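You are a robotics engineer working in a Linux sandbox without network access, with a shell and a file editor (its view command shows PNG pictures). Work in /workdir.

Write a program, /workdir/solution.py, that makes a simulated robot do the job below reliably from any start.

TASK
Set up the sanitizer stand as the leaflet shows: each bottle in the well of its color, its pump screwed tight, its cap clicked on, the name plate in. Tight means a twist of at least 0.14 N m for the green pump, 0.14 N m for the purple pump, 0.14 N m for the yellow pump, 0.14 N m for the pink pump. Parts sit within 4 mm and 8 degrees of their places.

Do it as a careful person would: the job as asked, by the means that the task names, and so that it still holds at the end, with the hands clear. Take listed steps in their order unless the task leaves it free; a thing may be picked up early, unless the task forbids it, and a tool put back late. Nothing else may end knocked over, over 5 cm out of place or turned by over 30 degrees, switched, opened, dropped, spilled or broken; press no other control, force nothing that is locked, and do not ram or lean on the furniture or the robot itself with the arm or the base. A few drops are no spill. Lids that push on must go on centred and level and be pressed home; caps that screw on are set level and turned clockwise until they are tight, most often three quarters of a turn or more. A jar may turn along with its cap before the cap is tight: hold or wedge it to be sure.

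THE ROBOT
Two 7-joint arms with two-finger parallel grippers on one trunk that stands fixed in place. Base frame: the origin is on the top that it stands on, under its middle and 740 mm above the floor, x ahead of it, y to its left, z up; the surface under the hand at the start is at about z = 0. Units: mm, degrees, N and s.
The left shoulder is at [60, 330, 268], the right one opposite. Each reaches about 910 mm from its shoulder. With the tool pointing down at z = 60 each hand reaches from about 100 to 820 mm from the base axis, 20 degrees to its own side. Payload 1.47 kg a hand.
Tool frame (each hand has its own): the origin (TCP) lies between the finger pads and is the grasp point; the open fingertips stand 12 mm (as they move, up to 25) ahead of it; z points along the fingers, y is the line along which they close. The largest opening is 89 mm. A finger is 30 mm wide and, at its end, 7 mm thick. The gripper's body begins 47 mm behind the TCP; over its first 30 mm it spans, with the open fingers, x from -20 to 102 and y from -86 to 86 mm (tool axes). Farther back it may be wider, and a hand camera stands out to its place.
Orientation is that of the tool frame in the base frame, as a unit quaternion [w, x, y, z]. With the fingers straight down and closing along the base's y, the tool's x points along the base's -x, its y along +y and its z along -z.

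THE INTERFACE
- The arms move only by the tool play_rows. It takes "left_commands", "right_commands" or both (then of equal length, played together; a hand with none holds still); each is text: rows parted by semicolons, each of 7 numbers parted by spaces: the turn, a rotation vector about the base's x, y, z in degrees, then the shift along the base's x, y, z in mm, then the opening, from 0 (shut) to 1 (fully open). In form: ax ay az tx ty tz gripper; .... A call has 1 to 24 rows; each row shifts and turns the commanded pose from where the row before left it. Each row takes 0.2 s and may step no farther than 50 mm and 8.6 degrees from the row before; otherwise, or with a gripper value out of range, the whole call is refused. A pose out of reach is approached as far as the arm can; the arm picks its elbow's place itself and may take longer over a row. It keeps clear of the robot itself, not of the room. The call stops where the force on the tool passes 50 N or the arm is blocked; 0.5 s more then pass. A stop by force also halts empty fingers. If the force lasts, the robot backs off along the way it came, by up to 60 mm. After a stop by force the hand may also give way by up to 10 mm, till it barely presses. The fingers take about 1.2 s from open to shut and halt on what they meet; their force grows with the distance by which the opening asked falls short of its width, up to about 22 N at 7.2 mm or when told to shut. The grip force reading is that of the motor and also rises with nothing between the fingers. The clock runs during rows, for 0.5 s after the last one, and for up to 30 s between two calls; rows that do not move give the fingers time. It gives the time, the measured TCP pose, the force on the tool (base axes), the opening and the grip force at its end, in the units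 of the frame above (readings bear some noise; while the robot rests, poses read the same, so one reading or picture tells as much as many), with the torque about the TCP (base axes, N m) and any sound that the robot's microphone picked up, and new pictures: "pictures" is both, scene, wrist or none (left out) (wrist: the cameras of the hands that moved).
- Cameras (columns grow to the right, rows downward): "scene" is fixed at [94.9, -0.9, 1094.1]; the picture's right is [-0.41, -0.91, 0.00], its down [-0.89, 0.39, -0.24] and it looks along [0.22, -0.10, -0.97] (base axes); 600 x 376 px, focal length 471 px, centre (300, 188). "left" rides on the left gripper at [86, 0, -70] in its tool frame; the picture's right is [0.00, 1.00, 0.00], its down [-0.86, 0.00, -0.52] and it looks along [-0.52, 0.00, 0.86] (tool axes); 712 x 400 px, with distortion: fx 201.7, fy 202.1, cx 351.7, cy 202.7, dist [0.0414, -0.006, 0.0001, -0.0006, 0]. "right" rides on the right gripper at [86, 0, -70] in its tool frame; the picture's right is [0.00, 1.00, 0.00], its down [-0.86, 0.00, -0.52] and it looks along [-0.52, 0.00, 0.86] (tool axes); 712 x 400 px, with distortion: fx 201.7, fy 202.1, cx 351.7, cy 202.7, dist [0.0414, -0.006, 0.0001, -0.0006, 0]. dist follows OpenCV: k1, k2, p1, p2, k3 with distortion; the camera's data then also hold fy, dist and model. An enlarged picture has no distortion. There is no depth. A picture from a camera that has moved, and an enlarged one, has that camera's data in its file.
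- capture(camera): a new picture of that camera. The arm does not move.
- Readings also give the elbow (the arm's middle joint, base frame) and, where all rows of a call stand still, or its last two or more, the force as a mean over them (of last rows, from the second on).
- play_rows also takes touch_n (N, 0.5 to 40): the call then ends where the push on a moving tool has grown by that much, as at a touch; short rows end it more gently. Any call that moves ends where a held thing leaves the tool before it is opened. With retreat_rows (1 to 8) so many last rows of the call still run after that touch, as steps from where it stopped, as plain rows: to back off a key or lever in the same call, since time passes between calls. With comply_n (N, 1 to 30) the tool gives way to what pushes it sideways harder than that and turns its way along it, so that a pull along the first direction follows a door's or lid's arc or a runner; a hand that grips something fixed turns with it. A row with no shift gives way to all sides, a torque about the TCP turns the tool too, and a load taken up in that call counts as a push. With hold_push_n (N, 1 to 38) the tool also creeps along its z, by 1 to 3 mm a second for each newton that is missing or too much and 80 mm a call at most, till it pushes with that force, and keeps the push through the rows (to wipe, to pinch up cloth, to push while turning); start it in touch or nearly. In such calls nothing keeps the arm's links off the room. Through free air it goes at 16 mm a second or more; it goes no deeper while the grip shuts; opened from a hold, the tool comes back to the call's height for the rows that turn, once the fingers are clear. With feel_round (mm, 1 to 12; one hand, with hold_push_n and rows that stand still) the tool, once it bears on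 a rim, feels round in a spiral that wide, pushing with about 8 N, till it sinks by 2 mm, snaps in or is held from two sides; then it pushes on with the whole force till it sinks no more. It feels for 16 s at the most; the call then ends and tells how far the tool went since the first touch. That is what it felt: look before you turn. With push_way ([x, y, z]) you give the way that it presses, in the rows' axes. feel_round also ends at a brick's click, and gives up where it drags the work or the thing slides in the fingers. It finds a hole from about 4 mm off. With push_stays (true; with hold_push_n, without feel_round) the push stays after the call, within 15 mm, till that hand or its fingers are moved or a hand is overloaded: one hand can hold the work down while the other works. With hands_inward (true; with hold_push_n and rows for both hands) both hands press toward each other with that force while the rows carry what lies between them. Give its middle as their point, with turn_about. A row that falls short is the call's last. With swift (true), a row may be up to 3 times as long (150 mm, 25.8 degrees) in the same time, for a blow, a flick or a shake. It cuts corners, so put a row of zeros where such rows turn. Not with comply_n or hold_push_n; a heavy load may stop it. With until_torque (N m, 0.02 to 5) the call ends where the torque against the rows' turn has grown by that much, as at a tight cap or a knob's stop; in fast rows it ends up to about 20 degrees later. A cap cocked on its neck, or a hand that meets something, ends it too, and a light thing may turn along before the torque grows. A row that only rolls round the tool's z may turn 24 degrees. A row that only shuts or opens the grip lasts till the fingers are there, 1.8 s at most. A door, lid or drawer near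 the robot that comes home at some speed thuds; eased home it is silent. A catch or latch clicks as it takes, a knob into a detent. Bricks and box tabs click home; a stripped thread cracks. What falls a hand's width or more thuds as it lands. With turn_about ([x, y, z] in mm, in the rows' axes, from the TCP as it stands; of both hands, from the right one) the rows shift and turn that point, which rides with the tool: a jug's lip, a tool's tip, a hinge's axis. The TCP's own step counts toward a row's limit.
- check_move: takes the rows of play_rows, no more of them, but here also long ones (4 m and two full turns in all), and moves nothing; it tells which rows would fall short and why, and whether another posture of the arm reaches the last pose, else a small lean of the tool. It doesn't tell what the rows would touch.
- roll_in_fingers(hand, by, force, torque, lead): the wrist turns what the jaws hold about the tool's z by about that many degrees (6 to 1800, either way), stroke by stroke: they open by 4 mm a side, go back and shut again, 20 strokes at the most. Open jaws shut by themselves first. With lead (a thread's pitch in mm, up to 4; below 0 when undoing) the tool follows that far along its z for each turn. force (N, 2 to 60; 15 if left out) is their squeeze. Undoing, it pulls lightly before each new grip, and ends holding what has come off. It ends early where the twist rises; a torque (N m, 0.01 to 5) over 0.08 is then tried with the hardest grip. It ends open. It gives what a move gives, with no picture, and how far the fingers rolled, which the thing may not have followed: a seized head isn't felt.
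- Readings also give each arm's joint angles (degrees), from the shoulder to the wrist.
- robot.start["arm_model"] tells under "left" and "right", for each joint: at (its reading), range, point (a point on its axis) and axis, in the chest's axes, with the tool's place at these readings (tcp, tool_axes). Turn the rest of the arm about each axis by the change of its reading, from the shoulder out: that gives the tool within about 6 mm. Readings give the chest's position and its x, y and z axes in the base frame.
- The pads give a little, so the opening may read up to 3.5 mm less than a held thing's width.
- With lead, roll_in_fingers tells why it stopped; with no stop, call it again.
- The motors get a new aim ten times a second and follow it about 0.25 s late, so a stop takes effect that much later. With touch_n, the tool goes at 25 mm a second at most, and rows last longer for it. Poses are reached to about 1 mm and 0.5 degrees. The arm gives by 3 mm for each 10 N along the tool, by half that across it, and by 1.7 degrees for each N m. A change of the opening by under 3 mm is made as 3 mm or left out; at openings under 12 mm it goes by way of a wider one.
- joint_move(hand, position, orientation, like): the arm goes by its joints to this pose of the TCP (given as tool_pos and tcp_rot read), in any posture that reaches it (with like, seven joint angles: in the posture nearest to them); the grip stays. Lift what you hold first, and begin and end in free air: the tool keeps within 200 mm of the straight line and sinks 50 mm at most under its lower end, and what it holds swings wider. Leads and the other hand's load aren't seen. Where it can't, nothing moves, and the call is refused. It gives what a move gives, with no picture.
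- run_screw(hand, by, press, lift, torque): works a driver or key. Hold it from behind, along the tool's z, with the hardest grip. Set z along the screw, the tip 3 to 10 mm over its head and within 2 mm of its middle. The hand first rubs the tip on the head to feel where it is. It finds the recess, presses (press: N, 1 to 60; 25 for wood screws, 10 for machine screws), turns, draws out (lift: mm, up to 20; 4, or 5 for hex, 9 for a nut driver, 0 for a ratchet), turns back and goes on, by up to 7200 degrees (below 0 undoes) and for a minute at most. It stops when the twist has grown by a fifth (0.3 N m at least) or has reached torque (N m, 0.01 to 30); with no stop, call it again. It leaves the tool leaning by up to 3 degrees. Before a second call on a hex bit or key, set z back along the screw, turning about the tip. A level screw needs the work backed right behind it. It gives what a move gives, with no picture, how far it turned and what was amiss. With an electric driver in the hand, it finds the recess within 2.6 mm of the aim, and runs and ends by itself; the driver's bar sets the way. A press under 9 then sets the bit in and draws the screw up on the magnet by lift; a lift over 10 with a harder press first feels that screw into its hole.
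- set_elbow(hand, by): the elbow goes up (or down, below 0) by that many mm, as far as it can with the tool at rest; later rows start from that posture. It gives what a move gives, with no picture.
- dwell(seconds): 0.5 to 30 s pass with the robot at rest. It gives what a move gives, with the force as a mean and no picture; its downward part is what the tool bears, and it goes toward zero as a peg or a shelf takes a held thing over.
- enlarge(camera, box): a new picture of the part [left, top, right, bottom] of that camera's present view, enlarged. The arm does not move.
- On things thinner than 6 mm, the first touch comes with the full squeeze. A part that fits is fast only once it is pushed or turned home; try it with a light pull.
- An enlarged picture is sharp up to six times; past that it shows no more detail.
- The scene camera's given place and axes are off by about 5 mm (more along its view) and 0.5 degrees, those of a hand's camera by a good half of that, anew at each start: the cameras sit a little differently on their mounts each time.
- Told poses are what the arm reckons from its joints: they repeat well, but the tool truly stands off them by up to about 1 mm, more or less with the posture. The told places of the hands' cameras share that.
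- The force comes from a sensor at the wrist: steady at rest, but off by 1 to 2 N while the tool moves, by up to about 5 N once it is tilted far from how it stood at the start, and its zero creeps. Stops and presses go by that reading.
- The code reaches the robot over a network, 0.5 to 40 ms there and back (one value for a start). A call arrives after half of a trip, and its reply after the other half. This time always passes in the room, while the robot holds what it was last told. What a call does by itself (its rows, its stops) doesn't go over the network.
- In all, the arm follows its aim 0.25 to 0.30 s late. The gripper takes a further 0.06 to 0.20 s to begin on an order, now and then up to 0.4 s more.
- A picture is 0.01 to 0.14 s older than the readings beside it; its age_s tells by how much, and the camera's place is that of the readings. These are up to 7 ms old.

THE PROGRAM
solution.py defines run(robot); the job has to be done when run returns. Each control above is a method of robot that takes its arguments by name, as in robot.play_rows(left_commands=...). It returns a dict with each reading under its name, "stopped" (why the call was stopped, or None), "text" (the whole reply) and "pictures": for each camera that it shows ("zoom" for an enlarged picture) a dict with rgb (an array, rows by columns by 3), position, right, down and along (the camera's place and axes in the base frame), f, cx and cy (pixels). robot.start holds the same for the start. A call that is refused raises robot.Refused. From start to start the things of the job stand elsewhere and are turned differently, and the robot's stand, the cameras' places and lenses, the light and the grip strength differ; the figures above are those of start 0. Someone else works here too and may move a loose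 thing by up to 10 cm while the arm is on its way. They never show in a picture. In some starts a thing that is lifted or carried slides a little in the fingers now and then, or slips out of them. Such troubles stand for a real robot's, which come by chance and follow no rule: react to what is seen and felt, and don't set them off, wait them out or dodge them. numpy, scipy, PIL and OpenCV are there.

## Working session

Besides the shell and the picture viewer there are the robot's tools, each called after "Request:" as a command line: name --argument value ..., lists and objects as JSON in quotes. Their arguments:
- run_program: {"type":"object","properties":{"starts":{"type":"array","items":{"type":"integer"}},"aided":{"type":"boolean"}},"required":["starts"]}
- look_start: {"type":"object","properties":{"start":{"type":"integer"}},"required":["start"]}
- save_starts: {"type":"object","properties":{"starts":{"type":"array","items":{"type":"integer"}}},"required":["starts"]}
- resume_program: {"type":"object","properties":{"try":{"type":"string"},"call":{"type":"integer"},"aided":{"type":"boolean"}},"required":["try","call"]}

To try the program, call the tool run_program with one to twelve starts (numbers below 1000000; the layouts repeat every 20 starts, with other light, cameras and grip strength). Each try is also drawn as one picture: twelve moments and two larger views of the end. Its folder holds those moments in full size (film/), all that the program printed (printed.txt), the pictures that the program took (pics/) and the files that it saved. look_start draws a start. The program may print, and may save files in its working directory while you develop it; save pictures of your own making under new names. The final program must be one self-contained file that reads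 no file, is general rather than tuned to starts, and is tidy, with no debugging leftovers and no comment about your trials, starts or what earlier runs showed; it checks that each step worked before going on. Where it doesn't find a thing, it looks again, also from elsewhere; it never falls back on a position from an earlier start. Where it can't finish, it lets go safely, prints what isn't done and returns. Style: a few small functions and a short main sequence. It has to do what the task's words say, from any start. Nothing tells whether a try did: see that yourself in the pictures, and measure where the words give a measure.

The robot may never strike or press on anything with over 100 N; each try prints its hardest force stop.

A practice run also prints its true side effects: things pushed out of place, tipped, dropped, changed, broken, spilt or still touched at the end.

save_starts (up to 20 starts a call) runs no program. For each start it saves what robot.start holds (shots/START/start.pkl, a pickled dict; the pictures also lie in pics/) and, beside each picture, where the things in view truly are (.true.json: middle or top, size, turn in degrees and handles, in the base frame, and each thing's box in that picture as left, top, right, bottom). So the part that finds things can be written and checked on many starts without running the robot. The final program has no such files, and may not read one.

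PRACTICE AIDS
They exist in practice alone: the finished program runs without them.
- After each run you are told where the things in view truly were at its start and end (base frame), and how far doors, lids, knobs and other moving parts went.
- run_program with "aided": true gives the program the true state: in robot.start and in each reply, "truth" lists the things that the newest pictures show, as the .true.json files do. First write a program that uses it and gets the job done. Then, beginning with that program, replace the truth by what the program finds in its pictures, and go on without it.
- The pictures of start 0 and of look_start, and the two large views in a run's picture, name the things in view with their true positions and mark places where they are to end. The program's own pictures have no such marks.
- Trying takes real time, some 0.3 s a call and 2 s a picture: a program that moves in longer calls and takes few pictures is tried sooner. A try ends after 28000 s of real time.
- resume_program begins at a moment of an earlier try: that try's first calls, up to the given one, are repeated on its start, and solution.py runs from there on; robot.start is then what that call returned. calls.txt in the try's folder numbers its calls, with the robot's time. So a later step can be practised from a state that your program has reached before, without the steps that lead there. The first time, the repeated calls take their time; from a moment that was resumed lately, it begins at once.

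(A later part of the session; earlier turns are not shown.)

Request:
run_program --starts '[1020,1022,1023,1024,1026,1027,1028,1029,1030,1031,1032,1038]' --aided true

```text
start 1020: the program ran to its end; ended at 1045 s after 586 calls; force stops 0; side effects: none; picture: runs/034_start1020/film.png
truly, at the start (base frame, mm): sanitizer stand middle [322.0, -69.0, 21.0], turned -86.0 degrees; aloe bottle middle [375.0, 178.0, 57.0], turned -114.0 degrees; lavender bottle middle [461.0, 26.0, 53.0], turned -136.0 degrees; lemon bottle middle [399.0, 261.0, 57.0], turned -147.0 degrees; rose bottle middle [150.0, -152.0, 53.0], turned -12.0 degrees; name plate middle [233.0, 290.0, 26.0], turned -99.0 degrees; green pump middle [466.0, -271.0, 20.0], turned -127.0 degrees; green dust cap middle [311.0, -548.0, 18.0], turned 122.0 degrees; purple pump middle [441.0, -195.0, 15.0], turned 99.0 degrees; purple dust cap middle [473.0, -427.0, 22.0], turned -74.0 degrees; yellow pump middle [331.0, -314.0, 49.0], turned -45.0 degrees; yellow dust cap middle [203.0, -40.0, 18.0], turned 34.0 degrees; pink pump middle [472.0, -239.0, 20.0], turned -100.0 degrees; pink dust cap middle [495.0, -333.0, 22.0], turned -112.0 degrees; parts tray middle [363.0, -360.0, 44.0], turned -90.0 degrees; sanitizer leaflet middle [635.0, -78.0, 133.0], turned -90.0 degrees
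truly, at the end (base frame, mm): sanitizer stand middle [322.0, -69.0, 21.0], turned -86.0 degrees; aloe bottle middle [325.0, 27.0, 69.0], turned -177.0 degrees; lavender bottle middle [330.0, -37.0, 69.0], turned -88.0 degrees; lemon bottle middle [335.0, -100.0, 69.0], turned 2.0 degrees; rose bottle middle [340.0, -164.0, 69.0], turned -177.0 degrees; name plate middle [281.0, -73.0, 36.0], turned -86.0 degrees; green pump middle [325.0, 27.0, 94.0], turned 110.0 degrees; green dust cap middle [325.0, 27.0, 145.0], turned -82.0 degrees; purple pump middle [330.0, -37.0, 94.0], turned 33.0 degrees; purple dust cap middle [330.0, -37.0, 145.0], turned -10.0 degrees; yellow pump middle [335.0, -100.0, 94.0], turned -33.0 degrees; yellow dust cap middle [335.0, -100.0, 145.0], turned 24.0 degrees; pink pump middle [340.0, -164.0, 94.0], turned -57.0 degrees; pink dust cap middle [340.0, -164.0, 145.0], turned -91.0 degrees; parts tray middle [363.0, -360.0, 44.0], turned -90.0 degrees
The stand is set up.

start 1022: the program ran to its end; ended at 1169 s after 667 calls; force stops 0; side effects: none; picture: runs/034_start1022/film.png
truly, at the start (base frame, mm): sanitizer stand middle [315.0, 112.0, 21.0], turned -89.0 degrees; aloe bottle middle [444.0, 119.0, 53.0], turned 171.0 degrees; lavender bottle middle [290.0, 503.0, 57.0], turned -149.0 degrees; lemon bottle middle [440.0, 426.0, 57.0], turned 68.0 degrees; rose bottle middle [154.0, 263.0, 53.0], turned 69.0 degrees; name plate middle [226.0, 417.0, 26.0], turned -92.0 degrees; green pump middle [437.0, -103.0, 18.0], turned 106.0 degrees; green dust cap middle [322.0, -424.0, 18.0], turned -118.0 degrees; purple pump middle [449.0, -192.0, 18.0], turned 45.0 degrees; purple dust cap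 middle [133.0, -134.0, 18.0], turned -91.0 degrees; yellow pump middle [453.0, -304.0, 18.0], turned -140.0 degrees; yellow dust cap middle [126.0, -235.0, 18.0], turned 24.0 degrees; pink pump middle [400.0, 1.0, 26.0], turned -80.0 degrees; pink dust cap middle [486.0, 2.0, 18.0], turned -6.0 degrees; parts tray middle [336.0, 413.0, 8.0], turned -92.0 degrees; sanitizer leaflet middle [633.0, 95.0, 133.0], turned -90.0 degrees
truly, at the end (base frame, mm): sanitizer stand middle [315.0, 112.0, 21.0], turned -90.0 degrees; aloe bottle middle [326.0, 208.0, 69.0], turned -90.0 degrees; lavender bottle middle [325.0, 145.0, 69.0], turned 89.0 degrees; lemon bottle middle [325.0, 81.0, 69.0], turned 0.0 degrees; rose bottle middle [326.0, 16.0, 69.0], turned -3.0 degrees; name plate middle [276.0, 112.0, 36.0], turned 91.0 degrees; green pump middle [326.0, 208.0, 94.0], turned -142.0 degrees; green dust cap middle [326.0, 208.0, 145.0], turned -97.0 degrees; purple pump middle [325.0, 145.0, 94.0], turned -160.0 degrees; purple dust cap middle [325.0, 145.0, 145.0], turned -161.0 degrees; yellow pump middle [325.0, 81.0, 94.0], turned -34.0 degrees; yellow dust cap middle [325.0, 81.0, 145.0], turned -36.0 degrees; pink pump middle [326.0, 16.0, 94.0], turned -52.0 degrees; pink dust cap middle [326.0, 16.0, 145.0], turned -8.0 degrees; parts tray middle [363.0, -210.0, 44.0], turned -90.0 degrees; parts tray middle [336.0, 413.0, 8.0], turned -92.0 degrees
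The stand is set up.

start 1023: the program ran to its end; ended at 1044 s after 592 calls; force stops 0; side effects: none; picture: runs/034_start1023/film.png
truly, at the start (base frame, mm): sanitizer stand middle [313.0, 50.0, 21.0], turned -91.0 degrees; aloe bottle middle [453.0, 147.0, 53.0], turned -179.0 degrees; lavender bottle middle [292.0, 264.0, 57.0], turned 39.0 degrees; lemon bottle middle [425.0, 422.0, 57.0], turned -61.0 degrees; name plate middle [229.0, 363.0, 26.0], turned -88.0 degrees; green pump middle [447.0, -250.0, 18.0], turned 172.0 degrees; green dust cap middle [202.0, -47.0, 18.0], turned 64.0 degrees; purple pump middle [284.0, -225.0, 18.0], turned 84.0 degrees; purple dust cap middle [508.0, -431.0, 18.0], turned -47.0 degrees; yellow pump middle [269.0, -342.0, 18.0], turned -55.0 degrees; yellow dust cap middle [493.0, 21.0, 18.0], turned 128.0 degrees; pink pump middle [336.0, -359.0, 18.0], turned 116.0 degrees; pink dust cap middle [444.0, -78.0, 18.0], turned 73.0 degrees; parts tray middle [363.0, -260.0, 44.0], turned -90.0 degrees; sanitizer leaflet middle [633.0, 45.0, 133.0], turned -90.0 degrees; parts tray middle [339.0, 368.0, 8.0], turned -88.0 degrees
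truly, at the end (base frame, mm): sanitizer stand middle [313.0, 50.0, 21.0], turned -91.0 degrees; aloe bottle middle [326.0, 146.0, 69.0], turned 177.0 degrees; lavender bottle middle [325.0, 82.0, 69.0], turned -93.0 degrees; lemon bottle middle [323.0, 18.0, 69.0], turned -94.0 degrees; rose bottle middle [322.0, -46.0, 69.0], turned -92.0 degrees; name plate middle [272.0, 51.0, 36.0], turned 89.0 degrees; green pump middle [326.0, 146.0, 94.0], turned -145.0 degrees; green dust cap middle [326.0, 146.0, 145.0], turned 77.0 degrees; purple pump middle [325.0, 82.0, 94.0], turned -114.0 degrees; purple dust cap middle [325.0, 82.0, 145.0], turned 29.0 degrees; yellow pump middle [323.0, 18.0, 94.0], turned -85.0 degrees; yellow dust cap middle [323.0, 18.0, 145.0], turned 140.0 degrees; pink pump middle [322.0, -46.0, 94.0], turned -108.0 degrees; pink dust cap middle [322.0, -46.0, 145.0], turned 89.0 degrees; parts tray middle [363.0, -260.0, 44.0], turned -90.0 degrees
The stand is set up.

start 1024: the program ran to its end; ended at 1017 s after 615 calls; force stops 0; side effects: none; picture: runs/034_start1024/film.png
truly, at the start (base frame, mm): sanitizer stand middle [309.0, 96.0, 21.0], turned -99.0 degrees; aloe bottle middle [436.0, 77.0, 53.0], turned -26.0 degrees; lavender bottle middle [490.0, 399.0, 57.0], turned 126.0 degrees; lemon bottle middle [352.0, 442.0, 57.0], turned -36.0 degrees; rose bottle middle [137.0, 83.0, 53.0], turned 99.0 degrees; name plate middle [253.0, 400.0, 26.0], turned -90.0 degrees; green pump middle [283.0, -165.0, 28.0], turned 42.0 degrees; green dust cap middle [211.0, -125.0, 22.0], turned -42.0 degrees; purple pump middle [454.0, -295.0, 20.0], turned 111.0 degrees; purple dust cap middle [154.0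, -194.0, 18.0], turned -5.0 degrees; yellow pump middle [458.0, -448.0, 15.0], turned -176.0 degrees; yellow dust cap middle [488.0, 7.0, 18.0], turned -51.0 degrees; pink pump middle [265.0, -29.0, 18.0], turned -1.0 degrees; pink dust cap middle [416.0, -231.0, 22.0], turned -35.0 degrees; parts tray middle [363.0, 400.0, 8.0], turned -90.0 degrees; sanitizer leaflet middle [633.0, 95.0, 133.0], turned -90.0 degrees
truly, at the end (base frame, mm): sanitizer stand middle [309.0, 96.0, 21.0], turned -99.0 degrees; aloe bottle middle [335.0, 189.0, 69.0], turned 79.0 degrees; lavender bottle middle [325.0, 126.0, 69.0], turned -11.0 degrees; lemon bottle middle [315.0, 63.0, 69.0], turned -101.0 degrees; rose bottle middle [305.0, -1.0, 69.0], turned 79.0 degrees; name plate middle [269.0, 102.0, 36.0], turned 81.0 degrees; green pump middle [335.0, 189.0, 94.0], turned 104.0 degrees; green dust cap middle [335.0, 189.0, 145.0], turned -111.0 degrees; purple pump middle [325.0, 126.0, 94.0], turned -108.0 degrees; purple dust cap middle [325.0, 126.0, 145.0], turned -29.0 degrees; yellow pump middle [315.0, 63.0, 94.0], turned -100.0 degrees; yellow dust cap middle [315.0, 63.0, 145.0], turned -45.0 degrees; pink pump middle [305.0, -1.0, 94.0], turned -17.0 degrees; pink dust cap middle [305.0, -1.0, 145.0], turned 1.0 degrees; parts tray middle [329.0, -222.0, 44.0], turned -95.0 degrees; parts tray middle [363.0, 400.0, 8.0], turned -90.0 degrees
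The stand is set up.

start 1026: the program ran to its end; ended at 981 s after 586 calls; force stops 0; side effects: none; picture: runs/034_start1026/film.png
truly, at the start (base frame, mm): sanitizer stand middle [341.0, 9.0, 21.0], turned -88.0 degrees; aloe bottle middle [349.0, 215.0, 57.0], turned -143.0 degrees; lavender bottle middle [492.0, 229.0, 57.0], turned -97.0 degrees; lemon bottle middle [102.0, 167.0, 53.0], turned -174.0 degrees; rose bottle middle [460.0, 322.0, 57.0], turned 104.0 degrees; name plate middle [253.0, 300.0, 26.0], turned -90.0 degrees; green pump middle [514.0, -129.0, 16.0], turned 19.0 degrees; green dust cap middle [481.0, -333.0, 22.0], turned 73.0 degrees; purple pump middle [484.0, -414.0, 18.0], turned -170.0 degrees; purple dust cap middle [137.0, -191.0, 18.0], turned -103.0 degrees; yellow pump middle [268.0, -349.0, 18.0], turned -75.0 degrees; yellow dust cap middle [214.0, -32.0, 18.0], turned 67.0 degrees; pink pump middle [309.0, -532.0, 15.0], turned -113.0 degrees; pink dust cap middle [248.0, -535.0, 18.0], turned 110.0 degrees; parts tray middle [363.0, -310.0, 44.0], turned -90.0 degrees; sanitizer leaflet middle [633.0, -5.0, 133.0], turned -90.0 degrees
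truly, at the end (base frame, mm): sanitizer stand middle [341.0, 9.0, 21.0], turned -88.0 degrees; aloe bottle middle [349.0, 104.0, 69.0], turned -179.0 degrees; lavender bottle middle [351.0, 41.0, 69.0], turned -90.0 degrees; lemon bottle middle [353.0, -23.0, 69.0], turned 180.0 degrees; rose bottle middle [355.0, -87.0, 69.0], turned 0.0 degrees; name plate middle [301.0, 7.0, 36.0], turned -88.0 degrees; green pump middle [349.0, 104.0, 94.0], turned -4.0 degrees; green dust cap middle [349.0, 104.0, 145.0], turned 137.0 degrees; purple pump middle [351.0, 41.0, 94.0], turned -144.0 degrees; purple dust cap middle [351.0, 41.0, 145.0], turned -41.0 degrees; yellow pump middle [353.0, -23.0, 94.0], turned 96.0 degrees; yellow dust cap middle [353.0, -23.0, 145.0], turned 25.0 degrees; pink pump middle [355.0, -87.0, 94.0], turned 172.0 degrees; pink dust cap middle [355.0, -87.0, 145.0], turned -159.0 degrees; parts tray middle [363.0, -310.0, 44.0], turned -90.0 degrees
The stand is set up.

start 1027: the program ran to its end; ended at 1384 s after 791 calls; force stops 0; side effects: none; picture: runs/034_start1027/film.png
truly, at the start (base frame, mm): sanitizer stand middle [321.0, -19.0, 21.0], turned -98.0 degrees; aloe bottle middle [456.0, 237.0, 57.0], turned 17.0 degrees; lavender bottle middle [287.0, 345.0, 57.0], turned -161.0 degrees; lemon bottle middle [453.0, 103.0, 53.0], turned 9.0 degrees; rose bottle middle [116.0, -3.0, 53.0], turned -27.0 degrees; name plate middle [231.0, 309.0, 26.0], turned -87.0 degrees; green pump middle [425.0, -211.0, 19.0], turned -147.0 degrees; green dust cap middle [210.0, -251.0, 22.0], turned -143.0 degrees; purple pump middle [188.0, 78.0, 24.0], turned 39.0 degrees; purple dust cap middle [460.0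, -355.0, 22.0], turned 139.0 degrees; yellow pump middle [225.0, -437.0, 20.0], turned 138.0 degrees; yellow dust cap middle [419.0, -266.0, 22.0], turned 8.0 degrees; pink pump middle [473.0, 6.0, 24.0], turned 31.0 degrees; pink dust cap middle [290.0, -383.0, 22.0], turned -174.0 degrees; parts tray middle [331.0, -337.0, 44.0], turned -87.0 degrees; sanitizer leaflet middle [633.0, -5.0, 133.0], turned -90.0 degrees
truly, at the end (base frame, mm): sanitizer stand middle [321.0, -19.0, 21.0], turned -98.0 degrees; aloe bottle middle [346.0, 74.0, 69.0], turned -10.0 degrees; lavender bottle middle [337.0, 11.0, 69.0], turned 79.0 degrees; lemon bottle middle [328.0, -52.0, 69.0], turned -11.0 degrees; rose bottle middle [318.0, -116.0, 69.0], turned -101.0 degrees; name plate middle [283.0, -14.0, 36.0], turned -98.0 degrees; green pump middle [346.0, 74.0, 94.0], turned 11.0 degrees; green dust cap middle [346.0, 74.0, 145.0], turned 102.0 degrees; purple pump middle [337.0, 11.0, 94.0], turned -166.0 degrees; purple dust cap middle [337.0, 11.0, 145.0], turned -95.0 degrees; yellow pump middle [328.0, -52.0, 94.0], turned -63.0 degrees; yellow dust cap middle [328.0, -52.0, 145.0], turned 174.0 degrees; pink pump middle [318.0, -116.0, 94.0], turned 23.0 degrees; pink dust cap middle [318.0, -116.0, 145.0], turned -77.0 degrees; parts tray middle [331.0, -337.0, 44.0], turned -87.0 degrees
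The stand is set up.

start 1028: the program ran to its end; ended at 1219 s after 734 calls; force stops 0; side effects: none; picture: runs/034_start1028/film.png
truly, at the start (base frame, mm): sanitizer stand middle [338.0, 95.0, 21.0], turned -90.0 degrees; aloe bottle middle [175.0, 190.0, 53.0], turned -119.0 degrees; lavender bottle middle [335.0, 355.0, 57.0], turned -111.0 degrees; lemon bottle middle [438.0, 190.0, 53.0], turned -139.0 degrees; rose bottle middle [471.0, 375.0, 57.0], turned -133.0 degrees; name plate middle [232.0, 406.0, 26.0], turned -86.0 degrees; green pump middle [280.0, -181.0, 18.0], turned -165.0 degrees; green dust cap middle [206.0, 99.0, 18.0], turned 100.0 degrees; purple pump middle [434.0, -361.0, 51.0], turned -123.0 degrees; purple dust cap middle [476.0, -193.0, 22.0], turned -140.0 degrees; yellow pump middle [470.0, -290.0, 18.0], turned -175.0 degrees; yellow dust cap middle [276.0, -380.0, 18.0], turned 180.0 degrees; pink pump middle [494.0, 6.0, 24.0], turned 93.0 degrees; pink dust cap middle [278.0, -303.0, 22.0], turned 113.0 degrees; parts tray middle [363.0, -210.0, 44.0], turned -90.0 degrees; sanitizer leaflet middle [633.0, 95.0, 133.0], turned -90.0 degrees
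truly, at the end (base frame, mm): sanitizer stand middle [338.0, 95.0, 21.0], turned -90.0 degrees; aloe bottle middle [349.0, 191.0, 69.0], turned 178.0 degrees; lavender bottle middle [349.0, 127.0, 69.0], turned 177.0 degrees; lemon bottle middle [348.0, 63.0, 69.0], turned 178.0 degrees; rose bottle middle [349.0, -1.0, 69.0], turned 178.0 degrees; name plate middle [299.0, 96.0, 36.0], turned 90.0 degrees; green pump middle [349.0, 191.0, 94.0], turned -132.0 degrees; green dust cap middle [349.0, 191.0, 145.0], turned 101.0 degrees; purple pump middle [349.0, 127.0, 94.0], turned -110.0 degrees; purple dust cap middle [349.0, 127.0, 145.0], turned 4.0 degrees; yellow pump middle [348.0, 63.0, 94.0], turned -148.0 degrees; yellow dust cap middle [348.0, 63.0, 145.0], turned -165.0 degrees; pink pump middle [349.0, -1.0, 94.0], turned 16.0 degrees; pink dust cap middle [349.0, -1.0, 145.0], turned 113.0 degrees; parts tray middle [363.0, -210.0, 44.0], turned -90.0 degrees; parts tray middle [342.0, 414.0, 8.0], turned -86.0 degrees
The stand is set up.

start 1029: the program ran to its end; ended at 1002 s after 604 calls; force stops 0; side effects: none; picture: runs/034_start1029/film.png
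truly, at the start (base frame, mm): sanitizer stand middle [332.0, -192.0, 21.0], turned -96.0 degrees; aloe bottle middle [155.0, -96.0, 53.0], turned 95.0 degrees; lavender bottle middle [294.0, 87.0, 57.0], turned 99.0 degrees; lemon bottle middle [454.0, 104.0, 57.0], turned -115.0 degrees; rose bottle middle [447.0, -209.0, 53.0], turned 86.0 degrees; name plate middle [253.0, 100.0, 26.0], turned -90.0 degrees; green pump middle [343.0, -715.0, 16.0], turned -106.0 degrees; green dust cap middle [142.0, -406.0, 18.0], turned 39.0 degrees; purple pump middle [185.0, -615.0, 18.0], turned 62.0 degrees; purple dust cap middle [449.0, -494.0, 22.0], turned 59.0 degrees; yellow pump middle [356.0, -454.0, 18.0], turned -66.0 degrees; yellow dust cap middle [226.0, -345.0, 18.0], turned 159.0 degrees; pink pump middle [491.0, -585.0, 18.0], turned -114.0 degrees; pink dust cap middle [232.0, -131.0, 18.0], turned 173.0 degrees; sanitizer leaflet middle [633.0, -205.0, 133.0], turned -90.0 degrees; parts tray middle [363.0, 100.0, 8.0], turned -90.0 degrees
truly, at the end (base frame, mm): sanitizer stand middle [332.0, -192.0, 21.0], turned -96.0 degrees; aloe bottle middle [353.0, -98.0, 69.0], turned 172.0 degrees; lavender bottle middle [346.0, -162.0, 69.0], turned -8.0 degrees; lemon bottle middle [340.0, -225.0, 69.0], turned 172.0 degrees; rose bottle middle [333.0, -289.0, 69.0], turned 82.0 degrees; name plate middle [292.0, -188.0, 36.0], turned 84.0 degrees; green pump middle [353.0, -98.0, 94.0], turned 4.0 degrees; green dust cap middle [353.0, -98.0, 145.0], turned 4.0 degrees; purple pump middle [346.0, -162.0, 94.0], turned -167.0 degrees; purple dust cap middle [346.0, -162.0, 145.0], turned 114.0 degrees; yellow pump middle [340.0, -225.0, 94.0], turned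 -93.0 degrees; yellow dust cap middle [340.0, -225.0, 145.0], turned 138.0 degrees; pink pump middle [333.0, -289.0, 94.0], turned 179.0 degrees; pink dust cap middle [333.0, -289.0, 145.0], turned 121.0 degrees; parts tray middle [346.0, -530.0, 44.0], turned -91.0 degrees
The stand is set up.

start 1030: the program ran to its end; ended at 1184 s after 667 calls; force stops 0; side effects: none; picture: runs/034_start1030/film.png
truly, at the start (base frame, mm): sanitizer stand middle [338.0, 95.0, 21.0], turned -90.0 degrees; aloe bottle middle [458.0, 409.0, 57.0], turned 91.0 degrees; lavender bottle middle [391.0, 312.0, 57.0], turned 17.0 degrees; lemon bottle middle [307.0, 309.0, 57.0], turned 0.0 degrees; rose bottle middle [160.0, 232.0, 53.0], turned 5.0 degrees; name plate middle [232.0, 413.0, 26.0], turned -91.0 degrees; green pump middle [248.0, -45.0, 15.0], turned 82.0 degrees; green dust cap middle [473.0, -9.0, 18.0], turned -75.0 degrees; purple pump middle [449.0, 19.0, 24.0], turned 167.0 degrees; purple dust cap middle [458.0, -311.0, 22.0], turned 51.0 degrees; yellow pump middle [345.0, -250.0, 18.0], turned -137.0 degrees; yellow dust cap middle [224.0, 59.0, 18.0], turned 109.0 degrees; pink pump middle [449.0, -103.0, 18.0], turned -12.0 degrees; sanitizer leaflet middle [633.0, 95.0, 133.0], turned -90.0 degrees; parts tray middle [363.0, -210.0, 44.0], turned -90.0 degrees; parts tray middle [341.0, 410.0, 8.0], turned -91.0 degrees
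truly, at the end (base frame, mm): sanitizer stand middle [338.0, 95.0, 21.0], turned -90.0 degrees; aloe bottle middle [349.0, 191.0, 69.0], turned 88.0 degrees; lavender bottle middle [350.0, 128.0, 69.0], turned 0.0 degrees; lemon bottle middle [350.0, 63.0, 69.0], turned -90.0 degrees; rose bottle middle [349.0, -1.0, 69.0], turned -2.0 degrees; name plate middle [299.0, 95.0, 36.0], turned 90.0 degrees; green pump middle [349.0, 191.0, 94.0], turned -45.0 degrees; green dust cap middle [349.0, 191.0, 145.0], turned -60.0 degrees; purple pump middle [350.0, 128.0, 94.0], turned 9.0 degrees; purple dust cap middle [350.0, 128.0, 145.0], turned 112.0 degrees; yellow pump middle [350.0, 63.0, 94.0], turned -113.0 degrees; yellow dust cap middle [350.0, 63.0, 145.0], turned 126.0 degrees; pink pump middle [349.0, -1.0, 94.0], turned -97.0 degrees; pink dust cap middle [349.0, -1.0, 145.0], turned -32.0 degrees; parts tray middle [363.0, -210.0, 44.0], turned -90.0 degrees; parts tray middle [341.0, 410.0, 8.0], turned -91.0 degrees
The stand is set up.

start 1031: the program ran to its end; ended at 1017 s after 605 calls; force stops 0; side effects: none; picture: runs/034_start1031/film.png
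truly, at the start (base frame, mm): sanitizer stand middle [288.0, -55.0, 21.0], turned -90.0 degrees; aloe bottle middle [427.0, -88.0, 53.0], turned 120.0 degrees; lavender bottle middle [248.0, 255.0, 57.0], turned -40.0 degrees; lemon bottle middle [110.0, 238.0, 53.0], turned 8.0 degrees; rose bottle middle [409.0, 38.0, 53.0], turned -146.0 degrees; name plate middle [184.0, 250.0, 26.0], turned -86.0 degrees; green pump middle [383.0, -114.0, 24.0], turned 12.0 degrees; green dust cap middle [215.0, -362.0, 22.0], turned 80.0 degrees; purple pump middle [238.0, -443.0, 18.0], turned 8.0 degrees; purple dust cap middle [478.0, -557.0, 18.0], turned 93.0 degrees; yellow pump middle [228.0, -301.0, 20.0], turned -100.0 degrees; yellow dust cap middle [187.0, 32.0, 18.0], turned -155.0 degrees; pink pump middle [422.0, -440.0, 18.0], turned -169.0 degrees; pink dust cap middle [454.0, -160.0, 18.0], turned 92.0 degrees; sanitizer leaflet middle [583.0, -55.0, 133.0], turned -90.0 degrees; parts tray middle [313.0, -360.0, 44.0], turned -90.0 degrees
truly, at the end (base frame, mm): sanitizer stand middle [288.0, -55.0, 21.0], turned -90.0 degrees; aloe bottle middle [299.0, 41.0, 69.0], turned 178.0 degrees; lavender bottle middle [300.0, -23.0, 69.0], turned -91.0 degrees; lemon bottle middle [299.0, -87.0, 69.0], turned -2.0 degrees; rose bottle middle [300.0, -150.0, 69.0], turned 179.0 degrees; name plate middle [247.0, -55.0, 36.0], turned 90.0 degrees; green pump middle [299.0, 41.0, 94.0], turned 134.0 degrees; green dust cap middle [299.0, 41.0, 145.0], turned 17.0 degrees; purple pump middle [300.0, -23.0, 94.0], turned -105.0 degrees; purple dust cap middle [300.0, -23.0, 145.0], turned 153.0 degrees; yellow pump middle [299.0, -87.0, 94.0], turned 129.0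 degrees; yellow dust cap middle [299.0, -87.0, 145.0], turned -169.0 degrees; pink pump middle [300.0, -150.0, 94.0], turned 172.0 degrees; pink dust cap middle [300.0, -150.0, 145.0], turned 92.0 degrees; parts tray middle [313.0, -360.0, 44.0], turned -90.0 degrees
The stand is set up.

start 1032: the program ran to its end; ended at 1013 s after 595 calls; force stops 0; side effects: none; picture: runs/034_start1032/film.png
truly, at the start (base frame, mm): sanitizer stand middle [310.0, 107.0, 21.0], turned -93.0 degrees; aloe bottle middle [140.0, 98.0, 53.0], turned 143.0 degrees; lavender bottle middle [197.0, 220.0, 53.0], turned 163.0 degrees; lemon bottle middle [414.0, 478.0, 57.0], turned 131.0 degrees; rose bottle middle [257.0, 531.0, 57.0], turned 3.0 degrees; name plate middle [178.0, 429.0, 26.0], turned -94.0 degrees; green pump middle [211.0, -206.0, 18.0], turned -172.0 degrees; green dust cap middle [104.0, -20.0, 18.0], turned -33.0 degrees; purple pump middle [458.0, 9.0, 16.0], turned 166.0 degrees; purple dust cap middle [408.0, -229.0, 22.0], turned -161.0 degrees; yellow pump middle [444.0, -329.0, 18.0], turned -162.0 degrees; yellow dust cap middle [406.0, 37.0, 18.0], turned -171.0 degrees; pink pump middle [321.0, -134.0, 18.0], turned 44.0 degrees; pink dust cap middle [104.0, -111.0, 18.0], turned -99.0 degrees; sanitizer leaflet middle [583.0, 95.0, 133.0], turned -90.0 degrees; parts tray middle [313.0, -210.0, 44.0], turned -90.0 degrees
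truly, at the end (base frame, mm): sanitizer stand middle [310.0, 107.0, 21.0], turned -93.0 degrees; aloe bottle middle [326.0, 202.0, 69.0], turned 174.0 degrees; lavender bottle middle [323.0, 139.0, 69.0], turned 175.0 degrees; lemon bottle middle [319.0, 74.0, 69.0], turned -5.0 degrees; rose bottle middle [316.0, 10.0, 69.0], turned -6.0 degrees; name plate middle [269.0, 109.0, 36.0], turned 87.0 degrees; green pump middle [326.0, 202.0, 94.0], turned -134.0 degrees; green dust cap middle [326.0, 202.0, 145.0], turned 9.0 degrees; purple pump middle [323.0, 139.0, 94.0], turned 108.0 degrees; purple dust cap middle [323.0, 139.0, 145.0], turned -149.0 degrees; yellow pump middle [319.0, 74.0, 94.0], turned -148.0 degrees; yellow dust cap middle [319.0, 74.0, 145.0], turned -173.0 degrees; pink pump middle [316.0, 10.0, 94.0], turned 119.0 degrees; pink dust cap middle [316.0, 10.0, 145.0], turned -162.0 degrees; parts tray middle [313.0, -210.0, 44.0], turned -90.0 degrees; parts tray middle [288.0, 422.0, 8.0], turned -94.0 degrees
The stand is set up.

start 1038: the program ran to its end; ended at 986 s after 583 calls; force stops 0; side effects: none; picture: runs/034_start1038/film.png
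truly, at the start (base frame, mm): sanitizer stand middle [329.0, -8.0, 21.0], turned -92.0 degrees; aloe bottle middle [447.0, 363.0, 57.0], turned -56.0 degrees; lavender bottle middle [186.0, 98.0, 53.0], turned 102.0 degrees; lemon bottle middle [344.0, 371.0, 57.0], turned -25.0 degrees; rose bottle middle [182.0, 6.0, 53.0], turned 84.0 degrees; name plate middle [228.0, 328.0, 26.0], turned -99.0 degrees; green pump middle [501.0, -318.0, 18.0], turned -97.0 degrees; green dust cap middle [437.0, 33.0, 18.0], turned -137.0 degrees; purple pump middle [393.0, -160.0, 15.0], turned 83.0 degrees; purple dust cap middle [236.0, -298.0, 22.0], turned -84.0 degrees; yellow pump middle [289.0, -242.0, 18.0], turned 8.0 degrees; yellow dust cap middle [170.0, -122.0, 18.0], turned -29.0 degrees; pink pump middle [234.0, -240.0, 20.0], turned -18.0 degrees; pink dust cap middle [321.0, -322.0, 22.0], turned 56.0 degrees; sanitizer leaflet middle [633.0, -5.0, 133.0], turned -90.0 degrees; parts tray middle [363.0, -310.0, 44.0], turned -90.0 degrees
truly, at the end (base frame, mm): sanitizer stand middle [329.0, -8.0, 21.0], turned -92.0 degrees; aloe bottle middle [343.0, 87.0, 69.0], turned -94.0 degrees; lavender bottle middle [341.0, 24.0, 69.0], turned 85.0 degrees; lemon bottle middle [338.0, -41.0, 69.0], turned -94.0 degrees; rose bottle middle [336.0, -105.0, 69.0], turned 86.0 degrees; name plate middle [291.0, -6.0, 36.0], turned -92.0 degrees; green pump middle [343.0, 87.0, 94.0], turned 110.0 degrees; green dust cap middle [343.0, 87.0, 145.0], turned -138.0 degrees; purple pump middle [341.0, 24.0, 94.0], turned 5.0 degrees; purple dust cap middle [341.0, 24.0, 145.0], turned -142.0 degrees; yellow pump middle [338.0, -41.0, 94.0], turned 88.0 degrees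; yellow dust cap middle [338.0, -41.0, 145.0], turned 165.0 degrees; pink pump middle [336.0, -105.0, 94.0], turned 19.0 degrees; pink dust cap middle [336.0, -105.0, 145.0], turned 39.0 degrees; parts tray middle [363.0, -310.0, 44.0], turned -90.0 degrees
The stand is set up.
```

```bash
cd /workdir; cp -r src src_034; ./SB 034; ./FT 034; grep -h "holds a twist" runs/034*/log.txt | awk '{print $(NF-2)}' | sort | uniq -c | tr '\n' ' '; grep -c "heard" runs/034*/log.txt | cut -d: -f2 | tr '\n' ' '
```

```text
== 1020: 548 take the left arm has no free way; touches6: 0 lowerings: 13
== 1022: 552 take missed purple cap; touches6: 0 lowerings: 14
== 1023:  touches6: 0 lowerings: 13
== 1024: 135 take moved; touches6: 0 lowerings: 14
== 1026:  touches6: 0 lowerings: 17
== 1027: 408 take moved;581 take missed yellow cap;649 insert stopped in row 16 (left hand): the held thing left the tool; touches6: 1 lowerings: 31
== 1028: 589 insert stopped in row 10 (right hand): the held thing left the too;669 insert the left arm has no free way; touches6: 0 lowerings: 14
== 1029: 542 take moved; touches6: 0 lowerings: 19
== 1030: 246 insert the right arm has no free way;560 take missed purple cap; touches6: 0 lowerings: 15
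== 1031: 558 click the pink cap does not click on;565 click the pink cap does not click on; touches6: 0 lowerings: 17
== 1032: 460 take missed green cap; touches6: 0 lowerings: 17
== 1038:  touches6: 0 lowerings: 14
034_start1020 {'name plate': 7}
034_start1022 {}
034_start1023 {'name plate': 7}
034_start1024 {'name plate': 7}
034_start1026 {'name plate': 6}
034_start1027 {}
034_start1028 {}
034_start1029 {'name plate': 7}
034_start1030 {}
034_start1031 {'name plate': 7}
034_start1032 {'name plate': 7}
034_start1038 {}
     19 0.23      19 0.24       9 0.25       1 0.26 4 4 4 4 4 5 5 4 4 4 4 4 
```

```bash
cd /workdir && W=190 ./G 034_start1031 530 578; echo; grep -h "heard" runs/034*/log.txt | sed 's/.*play \([0-9]*\) \[ *[-0-9.]* *[-0-9.]* *\([-0-9.]*\) *\].*heard/\1 \2/' | cut -c1-40 | sort | awk '{printf "%s:%s ", $1,$2}'
```

```text
533 fit take pink cap q 0.57 n 33 [0 0 0 0.9 1 0.] at [454.1 -159.7 0.] err [0.1 0.3 0.]
538 insert right [1187s sim 895]
540 fit measure_hold pink cap q 0.68 n 14 [0 0.5 0 0.4 0 0.] at [299.2 -150.6 195.9] err [0.2 0.5 -0.1]
542 fit aim stand q 0.83 n 253 [0 0 -0.3 0.1 0.1 0.] at [299.6 -54.4 0.] err [0.6 0.6 0.]
544  r play 4 [298.6 -147.3 162.3] gap 30.8 F [-0.2 -0.4 -0.2] heard: snap | touch snap
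545  r play 20 [298.7 -145.8 161.8] gap 30.8 F [-0.1 -0.3 1.5] touch 
549 fit check pink cap q 0.72 n 17 [0 0 0 -0.2 0.1 0.] at [298.9 -150.3 126.5] err [-0.1 0.7 -0.5]
549 click pink cap [1208s sim 910]
553 fit aim stand q 0.85 n 394 [0 0 0.2 -0.1 -0.4 0.] at [299.6 -54.8 0.] err [0.6 0.2 0.]
556  r play 26 [302.9 -148.1 188.3] gap 9.5 F [0.1 -0.2 1.7] touch 
558 SETBACK click the pink cap does not click on
558 PRINT Setback: the pink cap does not click on.
558 let_go [1221s sim 925]
558 advance pink cap [1221s sim 925]
558 click pink cap [1221s sim 925]
561 fit aim stand q 0.85 n 391 [0 0 0.2 -0.2 0.6 0.] at [299.4 -54.2 0.] err [0.4 0.8 0.]
563  r play 26 [302.9 -148.1 188.3] gap 9.5 F [0 -0.2 1.5] touch 
565 SETBACK click the pink cap does not click on
565 PRINT Setback: the pink cap does not click on.
565 let_go [1233s sim 938]
565 advance pink cap [1233s sim 938]
565 click pink cap [1233s sim 938]
568 fit aim stand q 0.85 n 400 [0 0 0.1 -0.2 0.4 0.] at [299.2 -53.8 0.] err [0.2 1.2 0.]
570  r play 26 [302.4 -147.4 188.] gap 9.5 F [-0.1 -0.4 2.1] touch 
572 advance teal plate [1244s sim 950]
574 take teal plate left cost 16.7 tilt 20 slant 20 [186.3 211.9 123.9] [186.3 211.9 53.9] [1256s sim 956]

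20:143.6: 20:149.9: 20:154.4: 20:155.2: 20:157.3: 20:158.1: 20:160.1: 20:160.3: 20:160.4: 20:160.5: 20:160.7: 20:160.7: 20:160.9: 20:161.4: 20:161.4: 20:161.6: 20:161.7: 20:161.7: 20:161.7: 20:161.7: 20:161.8: 20:161.8: 20:161.9: 20:161.9: 20:161.: 20:162.1: 20:162.1: 20:162.1: 20:162.2: 20:162.3: 20:162.4: 20:162.4: 20:162.4: 20:162.4: 20:162.5: 20:162.6: 20:162.8: 20:162.9: 20:162.: 20:162.: 20:162.: 20:162.: 20:163.1: 20:163.1: 20:163.1: 20:163.4: 20:170.: 4:162.3: 589:. 649:. 
```

```bash
cd /workdir && grep "play [46] " runs/034_start1027/log.txt | awk '{print $1}' | tr '\n' ' '; echo; X="PRINT\|advance" W=140 ./G 034_start1027 572 668
```

```text
61 83 105 127 158 280 350 465 535 537 539 541 543 564 605 690 708 734 738 742 745 747 750 753 756 760 764 767 770 773 776 779 
575 fit take yellow cap q 0.67 n 32 [0 0 0 0.2 0.1 0.] at [419.1 -266.4 4.] err [0.1 -0.4 0.]
580  r play [422.8 -265.4 163.4] gap 0.0 F [0.1 0 0.7] the held thing left the tool 
581 SETBACK take the fingers did not get the yellow cap
581 let_go [1324s sim 1018]
581 find ('cap', 'yellow') [1324s sim 1018]
587 fit find yellow cap q 0.00 n 39 [0 0 0 0 0 0.] at [419.6 -267.5 128.] err [31.7 6.7 127.] tilt 89
588 take pink cap right cost 6.0 tilt 15 slant 15 [293.3 -381.9 109.4] [293.3 -381.9 39.4] [1339s sim 1027]
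594 fit take pink cap q 0.88 n 33 [0 0 0 0.1 -0.3 0.] at [290 -383.2 4.] err [0 -0.2 0.]
599 insert right [1352s sim 1045]
601 fit measure_hold pink cap q 0.70 n 11 [0 0 0 0.2 0 0.6] at [318.4 -116 196.1] err [0.3 -0.1 0.1]
603 fit aim stand q 0.81 n 299 [0 0 0 -0.3 -0.1 0.] at [332.1 -20.8 0.] err [0.2 -0.2 0.]
605  r play 4 [317.8 -112.2 163.3] gap 30.3 F [0.1 -0.1 1.5] touch 
606  r play 20 [318.3 -112.3 162.4] gap 30.3 F [-0.1 -0.2 1.7] heard: snap | touch snap
611 fit check pink cap q 0.73 n 17 [0 0 0 -0.4 0.1 0.] at [317.8 -115.7 126.5] err [-0.2 0.3 -0.5]
611 make_room yellow cap [1374s sim 1062]
612 take yellow cap right cost 9.8 tilt 105 slant 17 [434.3 -262.7 180.5] [395.4 -272.1 40.5] [1384s sim 1068]
618 fit take yellow cap q 0.85 n 18 [0 0.1 0.4 0 -0.3 0.] at [405.8 -269.9 19.1] err [0.3 -0.2 0.7] tilt 89
625 put_aside right [1401s sim 1092]
628 fit measure_hold yellow cap q 0.82 n 17 [0 0.4 0 0.1 0 0.4] at [363.3 263.9 89.4] err [0.9 -0.9 0.6] tilt 91
631  r play 3 [372.6 261.3 42.1] gap 30.9 F [0.4 0.1 1.1] touch 
638 take yellow cap left cost 10.2 tilt 60 slant 30 [389.9 257.6 102.7] [389.9 257.6 32.7] [1427s sim 1119]
642 fit take yellow cap q 0.89 n 35 [-0.3 -0.6 -0.6 -1.5 -2.3 0.] at [360.2 261.4 19.] err [-0.3 0.4 0.3] tilt 90
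648 insert left [1440s sim 1134]
649  l play [397.1 102.4 270.1] gap 0.0 F [1.9 1 0.2] heard: thud | the held thing left the tool thud
649 SETBACK insert the held thing left the tool; the commanded pose is now the measured one
649 let_go [1445s sim 1138]
649 find ('cap', 'yellow') [1445s sim 1138]
656 fit find yellow cap q 0.00 n 0 [0 0 0 0 0 0.] at [381 121.2 250.9] err [168.2 -291.2 239.5] tilt 89
659 fit find yellow cap q 0.00 n 0 [0 0 0 0 0 0.] at [381 121.2 250.9] err [168.2 -291.2 239.5] tilt 89
662 make_room yellow cap [1477s sim 1168]
663 take yellow cap left cost 11.4 tilt 105 slant 26 [216.9 422.1 108.2] [224.8 405.9 40.6] [1486s sim 1174]
667 fit take yellow cap q 0.91 n 35 [-0.5 -3.5 -10.7 -0.2 -2.9 0.] at [234.9 401.7 19.] err [-0.5 0.5 1.2] tilt 89
```

```bash
cd /workdir && grep -h -B1 "play 20" runs/034*/log.txt | sed 's/.*play \([0-9]*\) \[ *[-0-9.]* *[-0-9.]* *\([-0-9.]*\) *\].*/\1 \2/' | awk '$1==4{z=$2} $1==20{printf "%.1f ", z-$2}'; echo; grep -h -A3 " click " runs/0[23]*/log.txt | grep "play 2" | cut -c1-130; X="PRINT\|advance" W=140 ./G 034_start1027 715 790;  X="PRINT\|advance" W=140 ./G 034_start1027 528 545
```

```text
1.3 1.2 1.1 1.2 9.1 11.5 3.1 1.5 0.9 2.1 1.5 2.0 1.4 1.3 1.5 1.2 1.4 1.5 1.4 1.2 1.6 1.6 0.9 3.4 1.2 1.3 1.1 1.6 1.3 1.4 1.0 1.4 1.3 1.2 1.1 6.1 1.1 2.8 1.8 0.5 1.6 1.1 1.5 1.4 1.5 1.2 1.4 1.3 
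532   . r play 26 [351.8   2.  187.2] gap 9.9 F [-4.1 -3.1 25.1] T -0.21 0.14 -0.010 heard: snap snap
556   . r play 26 [ 302.9 -148.1  188.3] gap 9.5 F [ 0.1 -0.2  1.7] T 0.02 -0.03 0.000 stopped in row 20 (right hand): touch 
563   . r play 26 [ 302.9 -148.1  188.3] gap 9.5 F [ 0.  -0.2  1.5] T 0.02 -0.04 0.000 stopped in row 20 (right hand): touch 
570   . r play 26 [ 302.4 -147.4  188. ] gap 9.5 F [-0.1 -0.4  2.1] T 0.01 -0.02 0.000 stopped in row 20 (right hand): touch 
723 fit take teal plate q 0.69 n 43 [0.4 0.4 -0.2 0.7 -0.3 -0.2] at [230.8 309.5 3.9] err [-0.1 1.3 -2.1]
728 insert left [1615s sim 1297]
730 fit measure_hold teal plate q 0.77 n 10 [0 -0.2 0 -0.3 0 -0.3] at [272.4 -13.1 85.1] err [0.3 2.4 -1.2] tilt 9
732 fit aim stand q 0.76 n 690 [0 0 -0.1 -0.1 -0.2 0.] at [331.8 -21.4 0.] err [-0.1 -0.8 0.]
734  l play 4 [266.6 -61.9 74.7] gap 3.9 F [1.7 1.6 0.4] touch 
738  l play 4 [267.8 -62.3 74.8] gap 3.9 F [1.8 1.3 0.2] touch 
742  l play 4 [265 -63.3 76.] gap 3.9 F [1.8 1.7 0.1] touch 
745  l play 4 [267.5 -60.1 72.6] gap 3.9 F [1.8 1.7 -0.4] touch 
747  l play 4 [265.8 -64.3 75.2] gap 3.9 F [2.3 1.6 0.1] touch 
750  l play 4 [265.9 -62 74.9] gap 3.9 F [1.8 1.3 0.2] touch 
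753  l play 4 [267.7 -63.9 74.8] gap 3.9 F [1.6 2 0.7] touch 
756  l play 4 [268.6 -62.6 74.9] gap 3.9 F [1.8 1.7 0.6] touch 
760  l play 4 [264.7 -60.4 75.3] gap 3.9 F [1.6 1.6 0.9] touch 
764  l play 4 [264.6 -64 75.3] gap 3.9 F [2 2.1 1.2] touch 
767  l play 4 [268.8 -63.7 74.8] gap 3.9 F [1.8 1.8 0.7] touch 
770  l play 4 [266.2 -60.2 75.3] gap 3.9 F [2.3 1.5 -0.2] touch 
773  l play 4 [264 -63.6 76.2] gap 3.9 F [1.8 1.4 -0.1] touch 
776  l play 4 [267.4 -64.9 75.] gap 3.9 F [1.6 1.5 0.2] touch 
779  l play 4 [268.9 -60.5 64.2] gap 3.9 F [2.1 1.6 -1.2] touch 
783 fit check teal plate q 0.67 n 21 [0 0.2 0 0.4 -0.2 -0.] at [282.8 -14.2 16.] err [-0.2 -0.2 -0.]
783 review [1681s sim 1366]
790 fit review stand q 0.76 n 1050 [0 0 0 0.1 0 -0.] at [331.9 -21.4 0.] err [0 -0.8 0.]
790 finish [1691s sim 1377]
790 let_go [1691s sim 1377]
528 insert right [1217s sim 927]
530 fit measure_hold green cap q 0.84 n 21 [0 -0.4 0 0.2 0 -0.7] at [346.3 72.9 196.6] err [0.3 -1.1 0.6]
532 fit aim stand q 0.79 n 361 [0 0 -0.2 -0.3 0.4 -0.] at [331.8 -20.7 0.] err [-0.1 -0.1 0.]
535  r play 4 [347.8 66.4 175.7] gap 30.3 F [0.1 -0.2 0.9] touch 
537  r play 4 [347.9 66.1 175.9] gap 30.3 F [0 0.1 0.8] touch 
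539  r play 4 [345.7 66 175.9] gap 30.3 F [0.1 -0.1 0.9] touch 
541  r play 4 [348.7 66.9 176.9] gap 30.3 F [0.1 -0.1 1.5] touch 
543  r play 4 [346.7 65.9 171.6] gap 30.3 F [0.4 -0.1 1.9] touch 
544  r play 20 [347.8 65.6 170.] gap 30.3 F [0.3 0 2.3] heard: snap | touch snap
```

```bash
cd /workdir && X="PRINT" W=140 ./G 034_start1020 535 556; echo;  X="PRINT" W=140 ./G 034_start1028 650 715; echo;  X="PRINT" W=140 ./G 034_start1030 222 262
```

```text
535  r play 20 [343 -162.8 163.1] gap 30.4 F [-0.7 -0.4 2.1] heard: snap | touch snap
539 fit check pink cap q 0.82 n 19 [0 0 0 -0.3 -0.3 0.] at [340 -164.1 126.5] err [0 -0.1 -0.5]
539 advance teal plate [1216s sim 945]
541 take teal plate left cost 15.8 tilt 20 slant 20 [225.9 251.5 124.1] [225.9 251.5 54.1] [1230s sim 951]
548 SETBACK take the left arm has no free way
548 let_go [1270s sim 978]
548 advance teal plate [1270s sim 978]
549 take teal plate left cost 16.6 tilt 20 slant 20 [224.2 240.7 124.1] [224.2 240.7 54.1] [1276s sim 980]

653 insert left [1381s sim 1077]
655 fit measure_hold purple cap q 0.66 n 10 [0 -0.6 0 -0.4 0 -0.1] at [349.1 127.5 196.9] err [-0.6 -0.5 0.9] tilt 179
657 fit aim stand q 0.76 n 498 [0 0 0 0 -0.6 0.] at [348.8 95 0.] err [-0.2 -0.1 0.]
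659  l play 4 [367 131.9 184.6] gap 30.8 F [-1.1 0.4 1.5] touch 
660 review [1393s sim 1087]
668 fit review stand q 0.74 n 1015 [0 0 0 -0.3 0.5 -0.] at [348.5 95.5 0.] err [-0.5 0.5 0.]
668 fit check yellow pump q 0.45 n 21 [0 0 0 0 -0.3 -0.] at [348.6 63.2 117.] err [-0.4 0.2 -0.5]
669 SETBACK insert the left arm has no free way
669 let_go [1416s sim 1108]
669 put_aside left [1416s sim 1108]
671 fit measure_hold purple cap q 0.81 n 17 [0 -0.3 0 0.3 0 0.8] at [378.8 462.9 89.3] err [0.3 -1.2 -0.6] tilt 90
673  l play 3 [378.7 469.7 37.6] gap 30.8 F [-0.3 -1 1.3] touch 
676 advance purple cap [1429s sim 1122]
677 take purple cap left cost 11.5 tilt 60 slant 30 [380.4 490.1 107.2] [380.4 490.1 37.2] [1433s sim 1123]
685 fit take purple cap q 0.86 n 35 [-0.3 0 -0.1 0.3 1.2 0.] at [378.4 463.4 19.] err [-0.1 0.4 -0.] tilt 90
690 insert left [1450s sim 1146]
692 fit measure_hold purple cap q 0.61 n 9 [0 -0.2 0 -0.2 0 0.] at [348.1 126.4 197.] err [-0.8 -0.5 0.]
697 fit aim stand q 0.79 n 488 [0 0 0 0.2 -0.2 0.] at [348.6 95.3 0.] err [-0.4 0.3 0.]
700  l play 4 [366 131.4 156.8] gap 30.8 F [-1.2 0.6 2.6] touch 
701  l play 20 [366.3 131.2 155.2] gap 30.8 F [-2.4 1 3.4] heard: snap | touch snap
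705 fit check purple cap q 0.72 n 22 [0 0 0.1 0.2 -0.4 0.] at [348.8 126.9 126.5] err [-0.2 -0.1 -0.5]
705 advance teal plate [1478s sim 1170]
706 take teal plate left cost 16.8 tilt 20 slant 20 [228.7 458.2 124.2] [227.6 458.2 54.2] [1483s sim 1173]
710 fit take teal plate q 0.68 n 43 [0 -0.1 -0.6 0.7 0 -0.1] at [231.6 407.9 4.5] err [-0.1 2 -1.5]
715 insert left [1492s sim 1188]

229 fit check yellow pump q 0.84 n 45 [0 0 0 -0.7 -0.2 -0.] at [349.3 63.3 117.] err [0.3 0.3 -0.5]
229 advance pink pump [554s sim 371]
231 take pink pump right cost 23.0 tilt 90 slant 30 [479.5 -173.2 99.5] [445.5 -165.1 38.9] [562s sim 378]
235 fit take pink pump q 0.84 n 102 [-0.3 0 0.3 -0.2 -0.4 -0.] at [443.8 -126.1 20.4] err [-0.4 -0.1 1.1] tilt 87
240 insert right [575s sim 390]
243 fit measure_hold pink pump q 0.70 n 47 [0 -0.3 0 0 0 0.1] at [349.8 -0.6 250.8] err [-1.3 0.2 0.3] tilt 1
246 SETBACK insert the right arm has no free way
246 let_go [596s sim 407]
246 put_aside right [596s sim 407]
248 fit measure_hold pink pump q 0.63 n 51 [0 3 0 -2.9 0 4.3] at [402.1 350.2 77.] err [-5.1 -1 0.9] tilt 82
254 fit measure_hold pink pump q 0.76 n 46 [0 1.3 0 -0.3 0 0.3] at [339.1 -416 85.5] err [0 0.6 -0.1] tilt 89
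262  r play 3 [376.4 -409.6 35.8] gap 14.8 F [0.9 -0.2 0.] touch 
```

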